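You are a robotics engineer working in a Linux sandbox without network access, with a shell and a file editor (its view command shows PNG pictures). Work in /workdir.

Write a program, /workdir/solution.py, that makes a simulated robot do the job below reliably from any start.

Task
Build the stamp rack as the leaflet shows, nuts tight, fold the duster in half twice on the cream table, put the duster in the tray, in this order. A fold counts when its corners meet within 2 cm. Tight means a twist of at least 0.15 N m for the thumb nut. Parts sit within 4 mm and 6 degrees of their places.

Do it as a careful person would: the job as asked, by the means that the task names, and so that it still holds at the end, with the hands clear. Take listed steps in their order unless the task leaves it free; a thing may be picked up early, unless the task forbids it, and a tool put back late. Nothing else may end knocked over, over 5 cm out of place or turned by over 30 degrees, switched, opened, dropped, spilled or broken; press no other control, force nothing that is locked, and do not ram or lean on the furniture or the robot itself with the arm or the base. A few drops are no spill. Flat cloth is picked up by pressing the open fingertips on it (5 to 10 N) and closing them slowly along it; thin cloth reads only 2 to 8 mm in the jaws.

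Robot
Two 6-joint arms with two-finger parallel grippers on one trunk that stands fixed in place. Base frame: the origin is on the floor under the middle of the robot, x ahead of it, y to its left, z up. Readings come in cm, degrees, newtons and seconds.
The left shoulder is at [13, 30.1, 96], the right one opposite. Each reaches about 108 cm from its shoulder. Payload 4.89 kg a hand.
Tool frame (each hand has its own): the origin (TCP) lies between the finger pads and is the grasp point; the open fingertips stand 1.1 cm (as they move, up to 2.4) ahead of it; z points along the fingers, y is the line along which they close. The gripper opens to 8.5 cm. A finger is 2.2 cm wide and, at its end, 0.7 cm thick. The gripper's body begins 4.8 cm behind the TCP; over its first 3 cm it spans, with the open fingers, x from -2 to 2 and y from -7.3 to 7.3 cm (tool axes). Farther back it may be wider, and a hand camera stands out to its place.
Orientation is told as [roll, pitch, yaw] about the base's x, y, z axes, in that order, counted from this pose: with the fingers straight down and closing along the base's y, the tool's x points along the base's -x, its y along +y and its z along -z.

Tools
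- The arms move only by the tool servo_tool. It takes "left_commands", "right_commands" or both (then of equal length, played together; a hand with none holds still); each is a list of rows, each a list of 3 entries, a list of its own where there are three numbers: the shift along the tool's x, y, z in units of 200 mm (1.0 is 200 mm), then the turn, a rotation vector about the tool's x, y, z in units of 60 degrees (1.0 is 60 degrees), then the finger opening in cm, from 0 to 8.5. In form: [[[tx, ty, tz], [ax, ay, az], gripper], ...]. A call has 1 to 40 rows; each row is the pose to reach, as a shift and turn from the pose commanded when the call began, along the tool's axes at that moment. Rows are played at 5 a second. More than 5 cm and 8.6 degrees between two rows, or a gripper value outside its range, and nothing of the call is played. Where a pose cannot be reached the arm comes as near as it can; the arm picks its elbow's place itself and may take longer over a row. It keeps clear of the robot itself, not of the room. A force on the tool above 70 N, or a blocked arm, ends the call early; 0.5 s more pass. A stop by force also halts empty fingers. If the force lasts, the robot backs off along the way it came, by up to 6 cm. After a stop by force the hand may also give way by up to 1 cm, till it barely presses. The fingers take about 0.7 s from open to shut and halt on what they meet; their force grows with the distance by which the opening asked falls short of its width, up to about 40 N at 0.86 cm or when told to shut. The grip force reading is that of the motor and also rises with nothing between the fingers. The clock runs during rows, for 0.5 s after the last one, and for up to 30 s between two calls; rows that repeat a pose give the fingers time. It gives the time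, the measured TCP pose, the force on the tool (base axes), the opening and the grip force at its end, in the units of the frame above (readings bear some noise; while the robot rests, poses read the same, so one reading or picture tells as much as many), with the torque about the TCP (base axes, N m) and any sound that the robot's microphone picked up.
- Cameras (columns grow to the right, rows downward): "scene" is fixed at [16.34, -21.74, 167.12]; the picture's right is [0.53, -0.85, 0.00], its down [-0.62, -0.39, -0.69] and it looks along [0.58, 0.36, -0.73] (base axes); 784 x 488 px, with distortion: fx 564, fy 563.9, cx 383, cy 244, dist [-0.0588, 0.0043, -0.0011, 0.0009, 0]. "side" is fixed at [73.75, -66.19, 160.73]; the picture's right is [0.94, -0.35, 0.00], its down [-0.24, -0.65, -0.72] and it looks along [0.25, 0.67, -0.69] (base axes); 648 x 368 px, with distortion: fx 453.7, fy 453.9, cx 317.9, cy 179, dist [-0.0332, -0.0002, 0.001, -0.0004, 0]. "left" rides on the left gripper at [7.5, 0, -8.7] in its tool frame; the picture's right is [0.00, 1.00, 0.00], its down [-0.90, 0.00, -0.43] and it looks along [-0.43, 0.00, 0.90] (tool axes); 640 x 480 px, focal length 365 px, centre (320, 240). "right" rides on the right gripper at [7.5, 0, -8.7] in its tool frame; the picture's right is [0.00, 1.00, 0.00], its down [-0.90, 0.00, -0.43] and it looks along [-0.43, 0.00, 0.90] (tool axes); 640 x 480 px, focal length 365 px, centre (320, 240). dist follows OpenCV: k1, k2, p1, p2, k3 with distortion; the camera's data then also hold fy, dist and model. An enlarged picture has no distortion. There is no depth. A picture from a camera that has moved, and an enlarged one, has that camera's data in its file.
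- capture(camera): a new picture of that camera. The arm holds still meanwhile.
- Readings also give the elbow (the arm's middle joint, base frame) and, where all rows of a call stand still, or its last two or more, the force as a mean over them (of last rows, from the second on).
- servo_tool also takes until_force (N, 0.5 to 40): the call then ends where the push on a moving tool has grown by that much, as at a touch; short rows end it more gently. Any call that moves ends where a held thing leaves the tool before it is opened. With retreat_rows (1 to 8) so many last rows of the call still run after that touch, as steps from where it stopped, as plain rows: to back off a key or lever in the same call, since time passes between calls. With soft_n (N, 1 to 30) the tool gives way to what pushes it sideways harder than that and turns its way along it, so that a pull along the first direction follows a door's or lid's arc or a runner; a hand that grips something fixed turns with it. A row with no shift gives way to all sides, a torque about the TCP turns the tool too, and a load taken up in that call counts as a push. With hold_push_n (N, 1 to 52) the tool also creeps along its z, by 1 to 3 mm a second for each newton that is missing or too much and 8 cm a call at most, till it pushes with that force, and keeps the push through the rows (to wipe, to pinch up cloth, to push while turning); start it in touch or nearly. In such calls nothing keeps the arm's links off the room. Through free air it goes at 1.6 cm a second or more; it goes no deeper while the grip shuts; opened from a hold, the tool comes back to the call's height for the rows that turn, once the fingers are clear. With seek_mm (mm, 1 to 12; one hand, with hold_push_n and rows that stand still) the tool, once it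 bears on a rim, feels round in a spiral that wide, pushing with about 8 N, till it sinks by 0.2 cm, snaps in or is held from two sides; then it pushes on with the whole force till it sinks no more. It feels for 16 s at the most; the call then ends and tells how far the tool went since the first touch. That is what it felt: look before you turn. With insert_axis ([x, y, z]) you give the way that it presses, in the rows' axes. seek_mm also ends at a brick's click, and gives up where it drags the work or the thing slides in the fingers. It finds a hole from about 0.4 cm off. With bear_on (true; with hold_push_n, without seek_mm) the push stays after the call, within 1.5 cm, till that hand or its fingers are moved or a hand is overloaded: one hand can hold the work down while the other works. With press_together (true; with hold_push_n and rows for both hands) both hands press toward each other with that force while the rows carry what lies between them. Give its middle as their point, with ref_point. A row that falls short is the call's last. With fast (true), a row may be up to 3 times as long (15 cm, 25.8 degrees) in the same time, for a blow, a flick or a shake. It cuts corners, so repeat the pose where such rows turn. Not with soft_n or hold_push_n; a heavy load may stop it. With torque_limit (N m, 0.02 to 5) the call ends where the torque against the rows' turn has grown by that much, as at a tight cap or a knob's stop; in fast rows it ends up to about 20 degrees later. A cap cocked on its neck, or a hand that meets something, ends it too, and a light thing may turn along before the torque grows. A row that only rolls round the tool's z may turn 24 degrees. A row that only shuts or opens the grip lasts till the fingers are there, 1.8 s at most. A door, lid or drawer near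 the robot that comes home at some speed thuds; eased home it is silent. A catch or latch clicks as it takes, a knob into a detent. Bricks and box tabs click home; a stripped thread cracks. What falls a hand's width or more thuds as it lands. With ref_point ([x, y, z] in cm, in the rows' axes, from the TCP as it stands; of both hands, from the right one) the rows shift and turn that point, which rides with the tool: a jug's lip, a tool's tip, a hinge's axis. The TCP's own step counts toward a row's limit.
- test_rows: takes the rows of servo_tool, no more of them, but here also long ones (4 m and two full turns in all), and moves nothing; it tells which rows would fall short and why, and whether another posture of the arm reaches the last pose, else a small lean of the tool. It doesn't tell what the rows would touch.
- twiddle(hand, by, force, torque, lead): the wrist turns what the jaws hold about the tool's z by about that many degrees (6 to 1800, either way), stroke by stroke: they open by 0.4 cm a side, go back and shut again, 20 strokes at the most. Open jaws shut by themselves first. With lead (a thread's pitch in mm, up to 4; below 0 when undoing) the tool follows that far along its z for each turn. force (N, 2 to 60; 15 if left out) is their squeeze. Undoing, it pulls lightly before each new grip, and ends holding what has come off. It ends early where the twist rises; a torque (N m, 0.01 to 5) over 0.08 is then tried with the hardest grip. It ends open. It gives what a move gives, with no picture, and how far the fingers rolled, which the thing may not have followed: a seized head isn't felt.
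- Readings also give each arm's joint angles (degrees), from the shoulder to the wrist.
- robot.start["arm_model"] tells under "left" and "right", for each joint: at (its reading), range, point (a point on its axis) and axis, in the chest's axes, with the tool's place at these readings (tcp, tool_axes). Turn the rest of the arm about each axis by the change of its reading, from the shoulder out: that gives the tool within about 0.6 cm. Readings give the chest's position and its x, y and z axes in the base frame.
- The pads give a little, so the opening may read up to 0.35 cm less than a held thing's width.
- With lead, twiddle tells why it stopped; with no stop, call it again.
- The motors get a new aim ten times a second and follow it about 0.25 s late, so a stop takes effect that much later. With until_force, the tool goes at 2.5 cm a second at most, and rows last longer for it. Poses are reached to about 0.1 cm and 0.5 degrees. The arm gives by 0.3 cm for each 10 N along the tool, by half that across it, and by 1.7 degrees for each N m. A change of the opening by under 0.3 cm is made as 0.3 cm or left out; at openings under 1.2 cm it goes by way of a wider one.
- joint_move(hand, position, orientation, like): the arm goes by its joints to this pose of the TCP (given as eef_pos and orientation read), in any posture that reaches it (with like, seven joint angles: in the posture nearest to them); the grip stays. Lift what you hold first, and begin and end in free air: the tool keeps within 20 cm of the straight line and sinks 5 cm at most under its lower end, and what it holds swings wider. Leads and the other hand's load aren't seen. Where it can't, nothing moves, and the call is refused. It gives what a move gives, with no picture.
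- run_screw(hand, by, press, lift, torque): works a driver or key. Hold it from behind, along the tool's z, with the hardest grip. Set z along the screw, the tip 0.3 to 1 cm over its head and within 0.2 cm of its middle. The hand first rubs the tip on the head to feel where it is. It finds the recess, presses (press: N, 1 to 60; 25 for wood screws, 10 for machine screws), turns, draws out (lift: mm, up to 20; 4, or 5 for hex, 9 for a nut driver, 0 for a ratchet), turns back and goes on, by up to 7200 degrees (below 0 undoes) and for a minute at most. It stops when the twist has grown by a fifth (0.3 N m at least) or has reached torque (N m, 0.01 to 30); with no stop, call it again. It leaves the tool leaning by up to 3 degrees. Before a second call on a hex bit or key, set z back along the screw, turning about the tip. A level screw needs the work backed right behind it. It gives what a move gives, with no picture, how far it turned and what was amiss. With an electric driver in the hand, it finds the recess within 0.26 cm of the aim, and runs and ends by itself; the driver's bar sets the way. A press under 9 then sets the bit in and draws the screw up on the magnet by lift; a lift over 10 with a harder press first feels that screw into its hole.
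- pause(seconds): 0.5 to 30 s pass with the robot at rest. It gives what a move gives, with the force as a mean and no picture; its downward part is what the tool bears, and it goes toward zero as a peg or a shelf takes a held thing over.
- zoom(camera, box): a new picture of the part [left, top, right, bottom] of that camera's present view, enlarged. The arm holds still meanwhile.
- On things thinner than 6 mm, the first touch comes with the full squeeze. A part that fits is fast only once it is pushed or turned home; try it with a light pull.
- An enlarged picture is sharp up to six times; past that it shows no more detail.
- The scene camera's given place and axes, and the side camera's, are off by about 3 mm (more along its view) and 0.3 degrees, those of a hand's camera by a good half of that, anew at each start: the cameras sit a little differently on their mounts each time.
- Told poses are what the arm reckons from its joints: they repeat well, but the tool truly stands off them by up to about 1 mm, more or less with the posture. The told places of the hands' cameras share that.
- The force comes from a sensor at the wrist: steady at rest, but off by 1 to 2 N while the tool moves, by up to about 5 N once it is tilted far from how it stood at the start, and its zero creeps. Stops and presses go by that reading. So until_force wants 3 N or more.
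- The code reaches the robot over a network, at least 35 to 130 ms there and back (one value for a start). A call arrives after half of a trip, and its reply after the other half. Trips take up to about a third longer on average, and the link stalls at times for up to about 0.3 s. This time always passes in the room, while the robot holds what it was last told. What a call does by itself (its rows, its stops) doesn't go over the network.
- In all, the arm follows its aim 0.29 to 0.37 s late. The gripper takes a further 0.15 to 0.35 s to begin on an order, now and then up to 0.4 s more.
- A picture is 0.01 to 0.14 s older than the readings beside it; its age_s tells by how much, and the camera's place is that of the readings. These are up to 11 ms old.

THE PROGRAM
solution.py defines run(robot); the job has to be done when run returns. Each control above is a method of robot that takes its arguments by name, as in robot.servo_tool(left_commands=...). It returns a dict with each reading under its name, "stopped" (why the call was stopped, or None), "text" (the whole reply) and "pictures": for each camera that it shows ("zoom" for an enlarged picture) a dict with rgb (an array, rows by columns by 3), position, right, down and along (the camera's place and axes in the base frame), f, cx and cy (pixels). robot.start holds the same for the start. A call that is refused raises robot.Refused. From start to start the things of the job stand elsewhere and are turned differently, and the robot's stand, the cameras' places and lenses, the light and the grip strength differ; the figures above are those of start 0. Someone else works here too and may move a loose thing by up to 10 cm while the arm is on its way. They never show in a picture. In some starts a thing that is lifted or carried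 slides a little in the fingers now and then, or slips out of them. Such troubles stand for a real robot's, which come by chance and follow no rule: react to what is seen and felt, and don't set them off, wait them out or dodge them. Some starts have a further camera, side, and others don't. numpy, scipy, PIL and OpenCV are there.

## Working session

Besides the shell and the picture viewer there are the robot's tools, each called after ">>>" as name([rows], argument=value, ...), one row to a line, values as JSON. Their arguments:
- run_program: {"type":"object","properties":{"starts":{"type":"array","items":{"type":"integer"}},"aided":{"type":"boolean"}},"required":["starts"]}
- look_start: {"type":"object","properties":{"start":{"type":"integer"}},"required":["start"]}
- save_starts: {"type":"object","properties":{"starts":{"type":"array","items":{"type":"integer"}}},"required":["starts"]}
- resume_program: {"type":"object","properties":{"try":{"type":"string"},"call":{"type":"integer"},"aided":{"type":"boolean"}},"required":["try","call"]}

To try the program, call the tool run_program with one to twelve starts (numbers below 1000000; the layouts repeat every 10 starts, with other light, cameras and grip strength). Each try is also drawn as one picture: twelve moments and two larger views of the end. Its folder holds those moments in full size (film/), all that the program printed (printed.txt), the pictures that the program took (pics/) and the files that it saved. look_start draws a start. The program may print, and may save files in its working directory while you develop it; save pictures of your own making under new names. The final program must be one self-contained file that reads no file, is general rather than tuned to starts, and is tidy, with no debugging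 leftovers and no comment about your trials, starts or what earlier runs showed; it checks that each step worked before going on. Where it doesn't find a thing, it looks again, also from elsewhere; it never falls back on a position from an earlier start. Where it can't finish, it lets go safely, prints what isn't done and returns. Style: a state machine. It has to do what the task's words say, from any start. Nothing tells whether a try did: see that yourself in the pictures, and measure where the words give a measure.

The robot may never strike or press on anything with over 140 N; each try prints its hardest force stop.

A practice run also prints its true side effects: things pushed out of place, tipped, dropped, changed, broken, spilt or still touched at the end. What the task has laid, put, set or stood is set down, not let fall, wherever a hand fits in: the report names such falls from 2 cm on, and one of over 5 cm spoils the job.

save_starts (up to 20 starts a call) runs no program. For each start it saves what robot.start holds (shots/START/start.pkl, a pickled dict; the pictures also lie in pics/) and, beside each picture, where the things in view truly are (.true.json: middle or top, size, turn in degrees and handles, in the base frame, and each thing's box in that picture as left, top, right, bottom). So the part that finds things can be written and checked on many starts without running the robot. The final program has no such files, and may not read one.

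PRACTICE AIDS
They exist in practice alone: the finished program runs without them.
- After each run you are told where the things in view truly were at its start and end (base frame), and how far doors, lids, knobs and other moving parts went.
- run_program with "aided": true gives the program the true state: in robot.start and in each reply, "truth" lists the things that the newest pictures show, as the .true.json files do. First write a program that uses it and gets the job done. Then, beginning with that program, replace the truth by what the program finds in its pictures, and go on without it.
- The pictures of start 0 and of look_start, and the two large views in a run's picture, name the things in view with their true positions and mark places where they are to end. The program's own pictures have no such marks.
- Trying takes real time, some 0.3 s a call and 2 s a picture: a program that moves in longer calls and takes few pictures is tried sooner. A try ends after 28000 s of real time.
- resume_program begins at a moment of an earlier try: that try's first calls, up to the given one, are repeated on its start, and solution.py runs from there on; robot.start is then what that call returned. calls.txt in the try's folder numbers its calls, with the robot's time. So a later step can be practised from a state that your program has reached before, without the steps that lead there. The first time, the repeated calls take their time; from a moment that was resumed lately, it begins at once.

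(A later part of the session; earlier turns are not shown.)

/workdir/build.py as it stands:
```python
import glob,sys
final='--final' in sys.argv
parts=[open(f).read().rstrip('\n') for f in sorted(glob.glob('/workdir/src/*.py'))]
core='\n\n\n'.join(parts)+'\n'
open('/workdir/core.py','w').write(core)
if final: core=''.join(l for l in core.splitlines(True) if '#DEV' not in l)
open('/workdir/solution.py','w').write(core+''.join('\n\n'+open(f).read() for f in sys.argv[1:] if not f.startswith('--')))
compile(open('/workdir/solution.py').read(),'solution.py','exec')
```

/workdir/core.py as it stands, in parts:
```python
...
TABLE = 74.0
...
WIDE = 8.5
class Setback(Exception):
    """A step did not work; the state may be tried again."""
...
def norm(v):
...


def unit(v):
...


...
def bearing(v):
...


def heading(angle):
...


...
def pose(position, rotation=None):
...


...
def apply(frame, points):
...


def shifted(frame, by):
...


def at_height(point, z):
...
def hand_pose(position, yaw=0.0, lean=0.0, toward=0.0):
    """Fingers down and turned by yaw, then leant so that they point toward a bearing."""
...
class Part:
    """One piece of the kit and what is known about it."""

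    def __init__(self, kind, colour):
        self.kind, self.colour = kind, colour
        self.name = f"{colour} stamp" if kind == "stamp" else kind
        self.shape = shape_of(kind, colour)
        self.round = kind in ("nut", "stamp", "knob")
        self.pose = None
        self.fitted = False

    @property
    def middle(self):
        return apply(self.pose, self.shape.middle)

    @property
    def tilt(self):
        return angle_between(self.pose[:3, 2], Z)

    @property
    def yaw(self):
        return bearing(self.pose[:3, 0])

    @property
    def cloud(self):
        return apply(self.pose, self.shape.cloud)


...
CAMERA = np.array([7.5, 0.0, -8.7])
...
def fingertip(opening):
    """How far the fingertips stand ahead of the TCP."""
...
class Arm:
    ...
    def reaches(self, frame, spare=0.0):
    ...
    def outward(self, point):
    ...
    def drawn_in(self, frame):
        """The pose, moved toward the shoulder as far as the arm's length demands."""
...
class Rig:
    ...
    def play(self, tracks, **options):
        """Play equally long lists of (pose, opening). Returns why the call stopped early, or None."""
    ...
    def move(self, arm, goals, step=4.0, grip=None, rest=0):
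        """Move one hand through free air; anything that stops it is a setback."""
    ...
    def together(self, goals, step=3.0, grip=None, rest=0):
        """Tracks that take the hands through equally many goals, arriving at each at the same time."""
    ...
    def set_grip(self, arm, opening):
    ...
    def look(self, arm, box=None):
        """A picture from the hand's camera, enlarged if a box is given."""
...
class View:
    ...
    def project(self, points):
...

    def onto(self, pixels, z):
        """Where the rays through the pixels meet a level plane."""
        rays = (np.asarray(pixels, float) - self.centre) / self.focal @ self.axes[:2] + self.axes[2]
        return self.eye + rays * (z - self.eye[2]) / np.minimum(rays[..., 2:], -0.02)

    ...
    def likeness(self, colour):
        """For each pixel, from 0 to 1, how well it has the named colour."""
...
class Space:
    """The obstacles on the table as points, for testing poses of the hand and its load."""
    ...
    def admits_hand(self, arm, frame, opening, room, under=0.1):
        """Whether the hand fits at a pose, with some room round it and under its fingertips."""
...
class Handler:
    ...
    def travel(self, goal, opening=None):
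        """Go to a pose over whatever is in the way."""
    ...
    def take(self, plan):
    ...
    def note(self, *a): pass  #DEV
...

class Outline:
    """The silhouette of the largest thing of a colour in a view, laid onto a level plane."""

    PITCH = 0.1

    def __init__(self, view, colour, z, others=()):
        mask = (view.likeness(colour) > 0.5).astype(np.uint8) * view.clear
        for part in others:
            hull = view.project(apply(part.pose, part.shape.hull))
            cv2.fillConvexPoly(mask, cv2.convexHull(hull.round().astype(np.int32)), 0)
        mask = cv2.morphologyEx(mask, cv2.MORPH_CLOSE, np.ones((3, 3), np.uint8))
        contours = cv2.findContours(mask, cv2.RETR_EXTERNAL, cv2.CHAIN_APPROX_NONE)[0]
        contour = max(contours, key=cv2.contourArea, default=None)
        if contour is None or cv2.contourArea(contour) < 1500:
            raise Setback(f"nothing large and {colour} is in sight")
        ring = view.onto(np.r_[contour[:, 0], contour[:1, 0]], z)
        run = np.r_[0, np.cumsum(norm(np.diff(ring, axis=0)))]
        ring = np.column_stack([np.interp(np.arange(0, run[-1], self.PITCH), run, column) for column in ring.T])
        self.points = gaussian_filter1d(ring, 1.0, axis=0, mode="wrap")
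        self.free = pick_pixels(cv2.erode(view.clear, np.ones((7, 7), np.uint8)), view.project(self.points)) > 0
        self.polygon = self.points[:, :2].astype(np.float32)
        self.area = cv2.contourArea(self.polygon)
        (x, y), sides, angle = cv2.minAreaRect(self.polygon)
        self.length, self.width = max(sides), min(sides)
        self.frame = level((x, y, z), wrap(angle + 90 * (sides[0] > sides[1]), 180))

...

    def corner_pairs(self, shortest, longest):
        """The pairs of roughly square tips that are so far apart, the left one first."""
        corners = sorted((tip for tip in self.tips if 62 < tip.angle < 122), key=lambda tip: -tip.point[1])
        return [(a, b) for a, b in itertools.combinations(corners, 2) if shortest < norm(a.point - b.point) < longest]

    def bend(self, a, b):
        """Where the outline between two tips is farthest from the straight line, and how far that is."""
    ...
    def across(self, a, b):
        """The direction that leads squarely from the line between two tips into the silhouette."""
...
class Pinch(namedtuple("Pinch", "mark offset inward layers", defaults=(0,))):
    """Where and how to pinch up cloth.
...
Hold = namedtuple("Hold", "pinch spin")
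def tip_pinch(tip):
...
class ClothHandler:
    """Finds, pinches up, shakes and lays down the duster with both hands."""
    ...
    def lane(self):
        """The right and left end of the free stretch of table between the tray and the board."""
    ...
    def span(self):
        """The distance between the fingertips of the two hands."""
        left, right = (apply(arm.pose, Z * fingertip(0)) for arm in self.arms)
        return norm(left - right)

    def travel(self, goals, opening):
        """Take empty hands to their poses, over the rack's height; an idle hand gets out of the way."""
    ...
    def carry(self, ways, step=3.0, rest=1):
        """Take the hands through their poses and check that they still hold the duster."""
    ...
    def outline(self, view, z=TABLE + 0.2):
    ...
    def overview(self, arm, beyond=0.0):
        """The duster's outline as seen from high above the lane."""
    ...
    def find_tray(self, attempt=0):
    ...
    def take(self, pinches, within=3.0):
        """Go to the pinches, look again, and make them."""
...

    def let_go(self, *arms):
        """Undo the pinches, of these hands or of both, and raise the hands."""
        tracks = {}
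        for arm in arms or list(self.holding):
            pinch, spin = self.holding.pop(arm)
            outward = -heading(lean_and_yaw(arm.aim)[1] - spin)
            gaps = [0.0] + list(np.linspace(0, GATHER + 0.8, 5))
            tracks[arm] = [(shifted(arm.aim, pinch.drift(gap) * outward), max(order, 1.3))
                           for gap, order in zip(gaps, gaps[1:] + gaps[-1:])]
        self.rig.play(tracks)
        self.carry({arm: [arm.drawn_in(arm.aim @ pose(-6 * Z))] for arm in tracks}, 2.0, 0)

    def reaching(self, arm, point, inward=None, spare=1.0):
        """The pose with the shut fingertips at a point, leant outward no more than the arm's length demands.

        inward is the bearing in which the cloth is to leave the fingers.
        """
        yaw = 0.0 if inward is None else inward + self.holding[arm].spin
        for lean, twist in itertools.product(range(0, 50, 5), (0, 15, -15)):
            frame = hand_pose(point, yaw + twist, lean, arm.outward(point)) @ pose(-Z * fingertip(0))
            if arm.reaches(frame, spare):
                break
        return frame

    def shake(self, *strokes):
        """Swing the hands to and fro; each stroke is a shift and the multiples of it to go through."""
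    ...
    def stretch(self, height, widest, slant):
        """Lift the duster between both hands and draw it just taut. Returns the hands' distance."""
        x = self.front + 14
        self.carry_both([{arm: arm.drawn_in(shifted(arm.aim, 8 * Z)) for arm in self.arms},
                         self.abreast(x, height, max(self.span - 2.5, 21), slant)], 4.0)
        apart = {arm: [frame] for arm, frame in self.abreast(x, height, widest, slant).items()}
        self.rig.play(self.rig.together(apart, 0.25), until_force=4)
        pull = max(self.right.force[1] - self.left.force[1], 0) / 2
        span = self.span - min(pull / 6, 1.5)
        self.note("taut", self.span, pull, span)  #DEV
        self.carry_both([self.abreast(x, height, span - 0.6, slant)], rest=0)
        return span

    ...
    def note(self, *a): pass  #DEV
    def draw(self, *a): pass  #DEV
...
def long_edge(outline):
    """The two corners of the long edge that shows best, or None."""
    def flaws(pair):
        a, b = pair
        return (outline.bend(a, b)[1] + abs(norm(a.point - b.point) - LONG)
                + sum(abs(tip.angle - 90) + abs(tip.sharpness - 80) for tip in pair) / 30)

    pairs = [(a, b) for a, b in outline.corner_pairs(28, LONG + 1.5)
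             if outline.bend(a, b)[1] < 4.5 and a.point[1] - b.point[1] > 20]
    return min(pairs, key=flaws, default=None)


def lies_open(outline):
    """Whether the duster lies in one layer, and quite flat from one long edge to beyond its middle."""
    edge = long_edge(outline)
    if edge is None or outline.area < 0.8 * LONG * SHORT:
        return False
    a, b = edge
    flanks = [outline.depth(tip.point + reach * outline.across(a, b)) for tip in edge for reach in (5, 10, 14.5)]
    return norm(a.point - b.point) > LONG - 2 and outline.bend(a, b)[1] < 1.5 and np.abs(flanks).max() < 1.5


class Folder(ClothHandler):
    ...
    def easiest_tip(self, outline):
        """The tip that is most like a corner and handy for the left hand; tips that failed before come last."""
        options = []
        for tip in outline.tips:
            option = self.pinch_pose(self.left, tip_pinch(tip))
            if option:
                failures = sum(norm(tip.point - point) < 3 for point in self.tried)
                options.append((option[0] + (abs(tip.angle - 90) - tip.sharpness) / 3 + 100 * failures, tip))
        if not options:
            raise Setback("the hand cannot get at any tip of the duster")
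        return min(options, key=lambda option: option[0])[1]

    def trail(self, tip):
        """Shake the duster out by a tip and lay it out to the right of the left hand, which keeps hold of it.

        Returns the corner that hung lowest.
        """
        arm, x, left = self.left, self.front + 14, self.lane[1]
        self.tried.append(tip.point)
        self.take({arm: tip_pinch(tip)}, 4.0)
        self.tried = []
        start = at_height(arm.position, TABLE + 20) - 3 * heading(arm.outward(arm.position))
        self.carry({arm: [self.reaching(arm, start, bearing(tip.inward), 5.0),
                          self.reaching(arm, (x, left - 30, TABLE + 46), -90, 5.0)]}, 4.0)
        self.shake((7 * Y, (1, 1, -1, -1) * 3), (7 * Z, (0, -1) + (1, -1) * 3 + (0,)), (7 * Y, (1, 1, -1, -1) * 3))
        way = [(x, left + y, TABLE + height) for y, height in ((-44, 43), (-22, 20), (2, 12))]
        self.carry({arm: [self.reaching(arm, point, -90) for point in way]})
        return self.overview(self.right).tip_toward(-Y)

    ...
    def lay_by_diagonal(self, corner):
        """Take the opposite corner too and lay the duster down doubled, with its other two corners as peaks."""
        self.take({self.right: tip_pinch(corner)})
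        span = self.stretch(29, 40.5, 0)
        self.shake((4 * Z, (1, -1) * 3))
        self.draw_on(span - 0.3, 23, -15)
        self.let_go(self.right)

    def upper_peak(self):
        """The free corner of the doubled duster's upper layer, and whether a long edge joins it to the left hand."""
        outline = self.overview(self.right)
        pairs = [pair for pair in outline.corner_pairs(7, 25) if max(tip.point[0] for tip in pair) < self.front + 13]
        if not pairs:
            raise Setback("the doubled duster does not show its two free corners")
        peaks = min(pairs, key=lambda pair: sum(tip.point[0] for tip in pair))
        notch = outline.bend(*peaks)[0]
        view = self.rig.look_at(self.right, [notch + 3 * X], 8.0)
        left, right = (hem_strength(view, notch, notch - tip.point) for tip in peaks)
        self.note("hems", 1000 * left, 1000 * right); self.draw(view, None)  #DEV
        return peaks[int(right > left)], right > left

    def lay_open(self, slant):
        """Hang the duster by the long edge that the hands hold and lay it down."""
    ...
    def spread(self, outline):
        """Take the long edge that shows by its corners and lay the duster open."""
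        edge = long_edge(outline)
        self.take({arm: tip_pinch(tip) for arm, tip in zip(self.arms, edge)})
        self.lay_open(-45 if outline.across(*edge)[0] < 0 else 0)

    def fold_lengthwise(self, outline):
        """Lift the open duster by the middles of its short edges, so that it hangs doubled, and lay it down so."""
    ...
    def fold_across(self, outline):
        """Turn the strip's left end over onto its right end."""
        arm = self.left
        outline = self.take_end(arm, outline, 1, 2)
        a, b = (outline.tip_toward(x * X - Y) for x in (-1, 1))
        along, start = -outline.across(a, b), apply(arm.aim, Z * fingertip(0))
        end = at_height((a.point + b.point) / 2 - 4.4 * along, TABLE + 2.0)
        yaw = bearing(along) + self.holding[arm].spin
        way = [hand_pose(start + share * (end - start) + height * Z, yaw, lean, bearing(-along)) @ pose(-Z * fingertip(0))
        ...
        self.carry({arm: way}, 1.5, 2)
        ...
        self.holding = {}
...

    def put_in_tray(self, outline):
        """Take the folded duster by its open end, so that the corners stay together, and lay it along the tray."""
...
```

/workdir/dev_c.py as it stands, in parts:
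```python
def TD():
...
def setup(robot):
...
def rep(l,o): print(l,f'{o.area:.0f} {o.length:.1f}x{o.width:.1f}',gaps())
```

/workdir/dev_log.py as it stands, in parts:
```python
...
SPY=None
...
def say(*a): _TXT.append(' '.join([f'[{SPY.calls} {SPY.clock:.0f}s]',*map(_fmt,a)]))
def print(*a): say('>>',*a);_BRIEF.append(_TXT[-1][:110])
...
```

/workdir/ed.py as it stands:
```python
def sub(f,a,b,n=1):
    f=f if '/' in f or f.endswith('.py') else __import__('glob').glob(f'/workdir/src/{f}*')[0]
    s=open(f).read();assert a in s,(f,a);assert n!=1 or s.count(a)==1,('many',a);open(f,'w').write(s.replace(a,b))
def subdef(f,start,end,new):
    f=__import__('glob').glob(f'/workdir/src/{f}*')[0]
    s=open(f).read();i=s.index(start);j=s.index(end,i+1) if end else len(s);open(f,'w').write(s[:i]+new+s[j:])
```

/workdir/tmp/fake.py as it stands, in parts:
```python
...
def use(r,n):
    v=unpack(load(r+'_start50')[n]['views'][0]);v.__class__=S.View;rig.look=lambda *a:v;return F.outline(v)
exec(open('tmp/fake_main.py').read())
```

```bash
cd /workdir && export PYTHONPATH=$PYTHONPATH:/workdir && cp -r src tmp/src028 && python3 - <<'E'
from ed import *
sub('30','''    def onto(self, pixels, z):
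        """Where the rays through the pixels meet a level plane."""
        rays = (np.asarray(pixels, float) - self.centre) / self.focal @ self.axes[:2] + self.axes[2]
''','''    def rays(self, pixels):
        return (np.asarray(pixels, float) - self.centre) / self.focal @ self.axes[:2] + self.axes[2]

    def onto(self, pixels, z):
        """Where the rays through the pixels meet a level plane."""
        rays = self.rays(pixels)
''')
subdef('75','class Outline:','        run = np.r_','''def silhouette(view, colour, others=()):
    """The pixels round the largest thing of a colour, other parts of a like colour left out."""
    mask = (view.likeness(colour) > 0.5).astype(np.uint8) * view.clear
    for part in others:
        hull = view.project(apply(part.pose, part.shape.hull))
        cv2.fillConvexPoly(mask, cv2.convexHull(hull.round().astype(np.int32)), 0)
    mask = cv2.morphologyEx(mask, cv2.MORPH_CLOSE, np.ones((3, 3), np.uint8))
    contours = cv2.findContours(mask, cv2.RETR_EXTERNAL, cv2.CHAIN_APPROX_NONE)[0]
    contour = max(contours, key=cv2.contourArea, default=None)
    if contour is None or cv2.contourArea(contour) < 1500:
        raise Setback(f"nothing large and {colour} is in sight")
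    return np.r_[contour[:, 0], contour[:1, 0]]


def lowest_point(views, colour, guess):
    """The lowest point of a thing that hangs before the cameras; the guess fills in what they cannot tell."""
    weight = np.diag([1e-3, 1e-3, 0.0])
    total = weight @ guess
    for view in views:
        rays = unit(view.rays(silhouette(view, colour)))
        ray = unit(rays[rays[:, 2] < rays[:, 2].min() + 0.006].mean(0))
        off_ray = np.eye(3) - np.outer(ray, ray)
        weight, total = weight + off_ray, total + off_ray @ view.eye
    return np.linalg.solve(weight, total)


class Outline:
    """The silhouette of the largest thing of a colour in a view, laid onto a level plane."""

    PITCH = 0.1

    def __init__(self, view, colour, z, others=()):
        ring = view.onto(silhouette(view, colour, others), z)
''')
sub('20','''    @property
    def unloaded(self):''','''    @property
    def tip(self):
        """Where the shut fingertips are."""
        return apply(self.pose, Z * fingertip(0))

    @property
    def unloaded(self):''')
sub('80','''        left, right = (apply(arm.pose, Z * fingertip(0)) for arm in self.arms)
        return norm(left - right)
''','''        return norm(self.left.tip - self.right.tip)
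''')
sub('80','range(0, 50, 5), (0, 15, -15)','range(0, 80, 5), (0, 15, -15)')
sub('80','''    def let_go(self, *arms):''','''    def catch(self, arm):
        """Take the lowest tip of the duster while it hangs from the other hand."""
        tip, views = at_height(next(iter(self.holding)).tip, TABLE + 29), []
        toward = arm.outward(tip) + (8 if arm is self.left else -8)
        for yaw in (toward, toward - 15, toward + 15):
            eye = at_height(tip - 24 * heading(yaw), max(tip[2] - 2, TABLE + 14))
            self.travel({arm: hand_pose(eye, yaw, 65, yaw) @ pose(-CAMERA)}, WIDE)
            views = views[-1:] + [self.rig.look(arm)]
            self.draw(views[-1], None)  #DEV
            tip = lowest_point(views, "red", tip)
            self.note("lowest", tip)  #DEV
        way = [hand_pose(tip + 1.4 * Z - back * heading(toward), toward, 80, toward) for back in (9.0, 0.5)]
        if not all(arm.reaches(frame) and Space(self.bench).admits_hand(arm, frame, WIDE, 0.5) for frame in way):
            raise Setback("the hand cannot get at the duster's lowest tip")
        self.carry({arm: way}, 2.5, 2)
        self.draw(self.rig.look(arm), None)  #DEV
        self.rig.set_grip(arm, 0.0)
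        self.note("caught", arm.opening, self.span)  #DEV
        if arm.opening < 0.05:
            self.rig.move(arm, way[:1], grip=WIDE)
            raise Setback("the fingers missed the duster's lowest tip")
        self.holding[arm] = Hold(Pinch(tip, 1.4 * Z, Z), 0.0)

    def let_go(self, *arms):''')
sub('80','''[{arm: arm.drawn_in(shifted(arm.aim, 8 * Z)) for arm in self.arms},
''','''[{arm: arm.drawn_in(shifted(arm.aim, Z * max(TABLE + 10 - arm.tip[2], 0))) for arm in self.arms},
''')
sub('85','''if outline.bend(a, b)[1] < 4.5 and a.point[1] - b.point[1] > 20]''','''if outline.bend(a, b)[1] < 4.5 and outline.across(a, b)[0] > 0.6]''')
sub('85','outline.area < 0.8 *','outline.area < 0.7 *')
sub('85','(option[0] + (abs(tip.angle - 90) - tip.sharpness) / 3 + 100 * failures, tip)','(option[0] / 5 + abs(tip.angle - 100) + abs(tip.sharpness - 73) + 100 * failures, tip)')
subdef('85','    def trail(self, tip):','        span = self.stretch(29','''    def pick_up(self, tip):
        """Lift the duster off the table by a tip, with the left hand."""
        arm = self.left
        self.tried.append(tip.point)
        self.take({arm: tip_pinch(tip)}, 4.0)
        self.tried = []
        start = at_height(arm.position, TABLE + 22) - 6 * heading(arm.outward(arm.position))
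        self.carry({arm: [self.reaching(arm, start, bearing(tip.inward), 5.0)]}, 4.0, 0)

    def dangle(self, arm):
        """Let the duster hang from one hand and shake it out."""
        top = (self.front + 13, self.lane[1] - 30, TABLE + 57)
        self.carry({arm: [self.reaching(arm, top, -90 if arm is self.left else 90, 5.0)]}, 4.0)
        self.probe()  #DEV
        self.shake((5 * Z, (0, -1) + (1, -1) * 3 + (0,)))
        self.probe()  #DEV

    def hand_over(self, giver, taker):
        """Bring the upper hand down beside the lower one and let the duster swing over to that."""
        side = 1 if giver is self.left else -1
        point = taker.tip + self.span * (0.75 * side * Y + 0.45 * Z)
        self.carry({giver: [self.reaching(giver, point, -90 * side)]}, 4.0, 0)
        self.let_go(giver)

    def lay_by_diagonal(self):
        """Lay the duster down doubled between two opposite corners, with its other two corners as peaks."""
''')
sub('85','self.stretch(29, 40.5, 0)','self.stretch(29, 42, 0)')
sub('85','outline.corner_pairs(7, 25)','outline.corner_pairs(7, 25, 145)')
sub('75','def corner_pairs(self, shortest, longest):','def corner_pairs(self, shortest, longest, bluntest=122):')
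sub('75','tip.angle < 122)','tip.angle < bluntest)')
sub('85','self.lay_open(-45 if outline.across(*edge)[0] < 0 else 0)','self.lay_open(self.SLANT)')
sub('85','apply(arm.aim, Z * fingertip(0))','arm.tip')
E
cat >> dev_c.py <<'E'
HANGS=[]
def _probe(F):
    a=next(iter(F.holding));F.rig.robot.capture(camera='scene');t=TD()
    HANGS.append(t and np.sort(norm(np.array(t['own_corners'])-a.tip)).round().astype(int).tolist());say('hang',a.side,HANGS[-1])
ClothHandler.probe=_probe
E
cat > dev_e5.py <<'E'
def main(robot):
    SPY.limit=400;SPY.wall=1250
    F=setup(robot);L,R=F.arms;h=int(abs(robot.start['left_eef_pos'][0])*100);F.variant=[(0.,1.3,2.2),(1.3,2.2,0.),(2.2,1.3,0.)][h%3];tip=None;F.SLANT=(-45,45,90,0)[h//3%4];print('v',F.variant[0],F.SLANT)
    for attempt in range(8):
      try:
        if tip is None:
            o=F.overview(L,10 if attempt==0 else 0)
            if attempt: rep('view',o)
            if lies_open(o):
                F.fold_lengthwise(o);o=F.overview(L);rep('fold1',o)
                F.fold_across(o);o=F.overview(R);rep('fold2',o)
                F.put_in_tray(o);o=F.outline(F.find_tray(),74.8);rep('tray',o);return
            if o.area>500 and long_edge(o): F.spread(o);continue
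            tip=F.easiest_tip(o)
        ls=[];F.pick_up(tip);a,b=L,R
        for k in range(6):
            F.dangle(a)
            try: F.catch(b)
            except Slipped: raise
            except Setback as e: ls.append(str(e)[4:20]);continue
            ls.append(round(float(F.span),1))
            if F.span>35: break
            F.hand_over(a,b);a,b=b,a
        print('hangs',ls)
        if len(F.holding)<2: return
        F.lay_by_diagonal();tip,ok=F.upper_peak()
        if ok: F.take({R:tip_pinch(tip)});F.lay_open(0);tip=None
        else: F.let_go()
      except Setback as e:
        print(e);tip=None
        if F.holding:
            F.rig.play(F.rig.together({a:[F.reaching(a,(F.front+16,F.lane[1]-(8 if a is L else 34),TABLE+4))] for a in F.holding}));F.let_go()
E
cat > tmp/fake_main.py <<'E'
S.print=lambda *a:0
S.ClothHandler.probe=lambda *a:0
F.variant=(1.3,2.2);F.SLANT=90
o=use('013',1);t=F.easiest_tip(o);F.pick_up(t);L,R=F.arms
lp=S.lowest_point;v=rig.look();print(lp([v],'red',np.array([70,20,100.])))
S.lowest_point=lambda *a:next(iter(F.holding)).tip+(2,-3,-39)
F.dangle(L);F.catch(R);F.hand_over(L,R);F.dangle(R);F.catch(L);F.hand_over(R,L);F.dangle(L);F.catch(R)
F.lay_by_diagonal();F.let_go()
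for F.SLANT in(-45,45,90): o=use('019',10);F.spread(o)
o=use('019',10);F.fold_lengthwise(o)
o=use('022',4);F.fold_across(o)
o=use('024',3);F.put_in_tray(o)
print([t for t in S._TXT if 'last' in t])
E
python3 build.py dev_log.py dev_c.py dev_e5.py && python3 tmp/fake.py | tail
```

```text
[ 72.29  25.5  104.89]Traceback (most recent call last):
  File "/workdir/tmp/fake.py", line 23, in <module>
    exec(open('tmp/fake_main.py').read())
    ~~~~^^^^^^^^^^^^^^^^^^^^^^^^^^^^^^^^^
  File "<string>", line 9, in <module>
  File "/workdir/solution.py", line 2443, in spread
    self.take({arm: tip_pinch(tip) for arm, tip in zip(self.arms, edge)})
                                                   ~~~^^^^^^^^^^^^^^^^^
TypeError: 'NoneType' object is not iterable
```

```bash
cd /workdir && export PYTHONPATH=$PYTHONPATH:/workdir && python3 - <<'E'
from ed import *
sub('80','''            views = views[-1:] + [self.rig.look(arm)]
''','''            views.append(self.rig.look(arm))
''')
sub('80','''            tip = lowest_point(views, "red", tip)
            self.note("lowest", tip)  #DEV
''','''            tip = lowest_point(views[1:] or views, "red", tip)
            self.note("lowest", tip)  #DEV
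''')
E
sed -i "s/load(r+'_start50')/load(r if '_' in r else r+'_start50')/" tmp/fake.py; sed -i "s/use('019',10)/use('028_start72',16)/" tmp/fake_main.py; python3 build.py dev_log.py dev_c.py dev_e5.py && python3 tmp/fake.py | tail
```

```text
[ 72.29  25.5  104.89]
['[0 0s] last 18.50', '[0 0s] last 19.00', '[0 0s] last 21.50', '[0 0s] last 23.50', '[0 0s] last 17']
```

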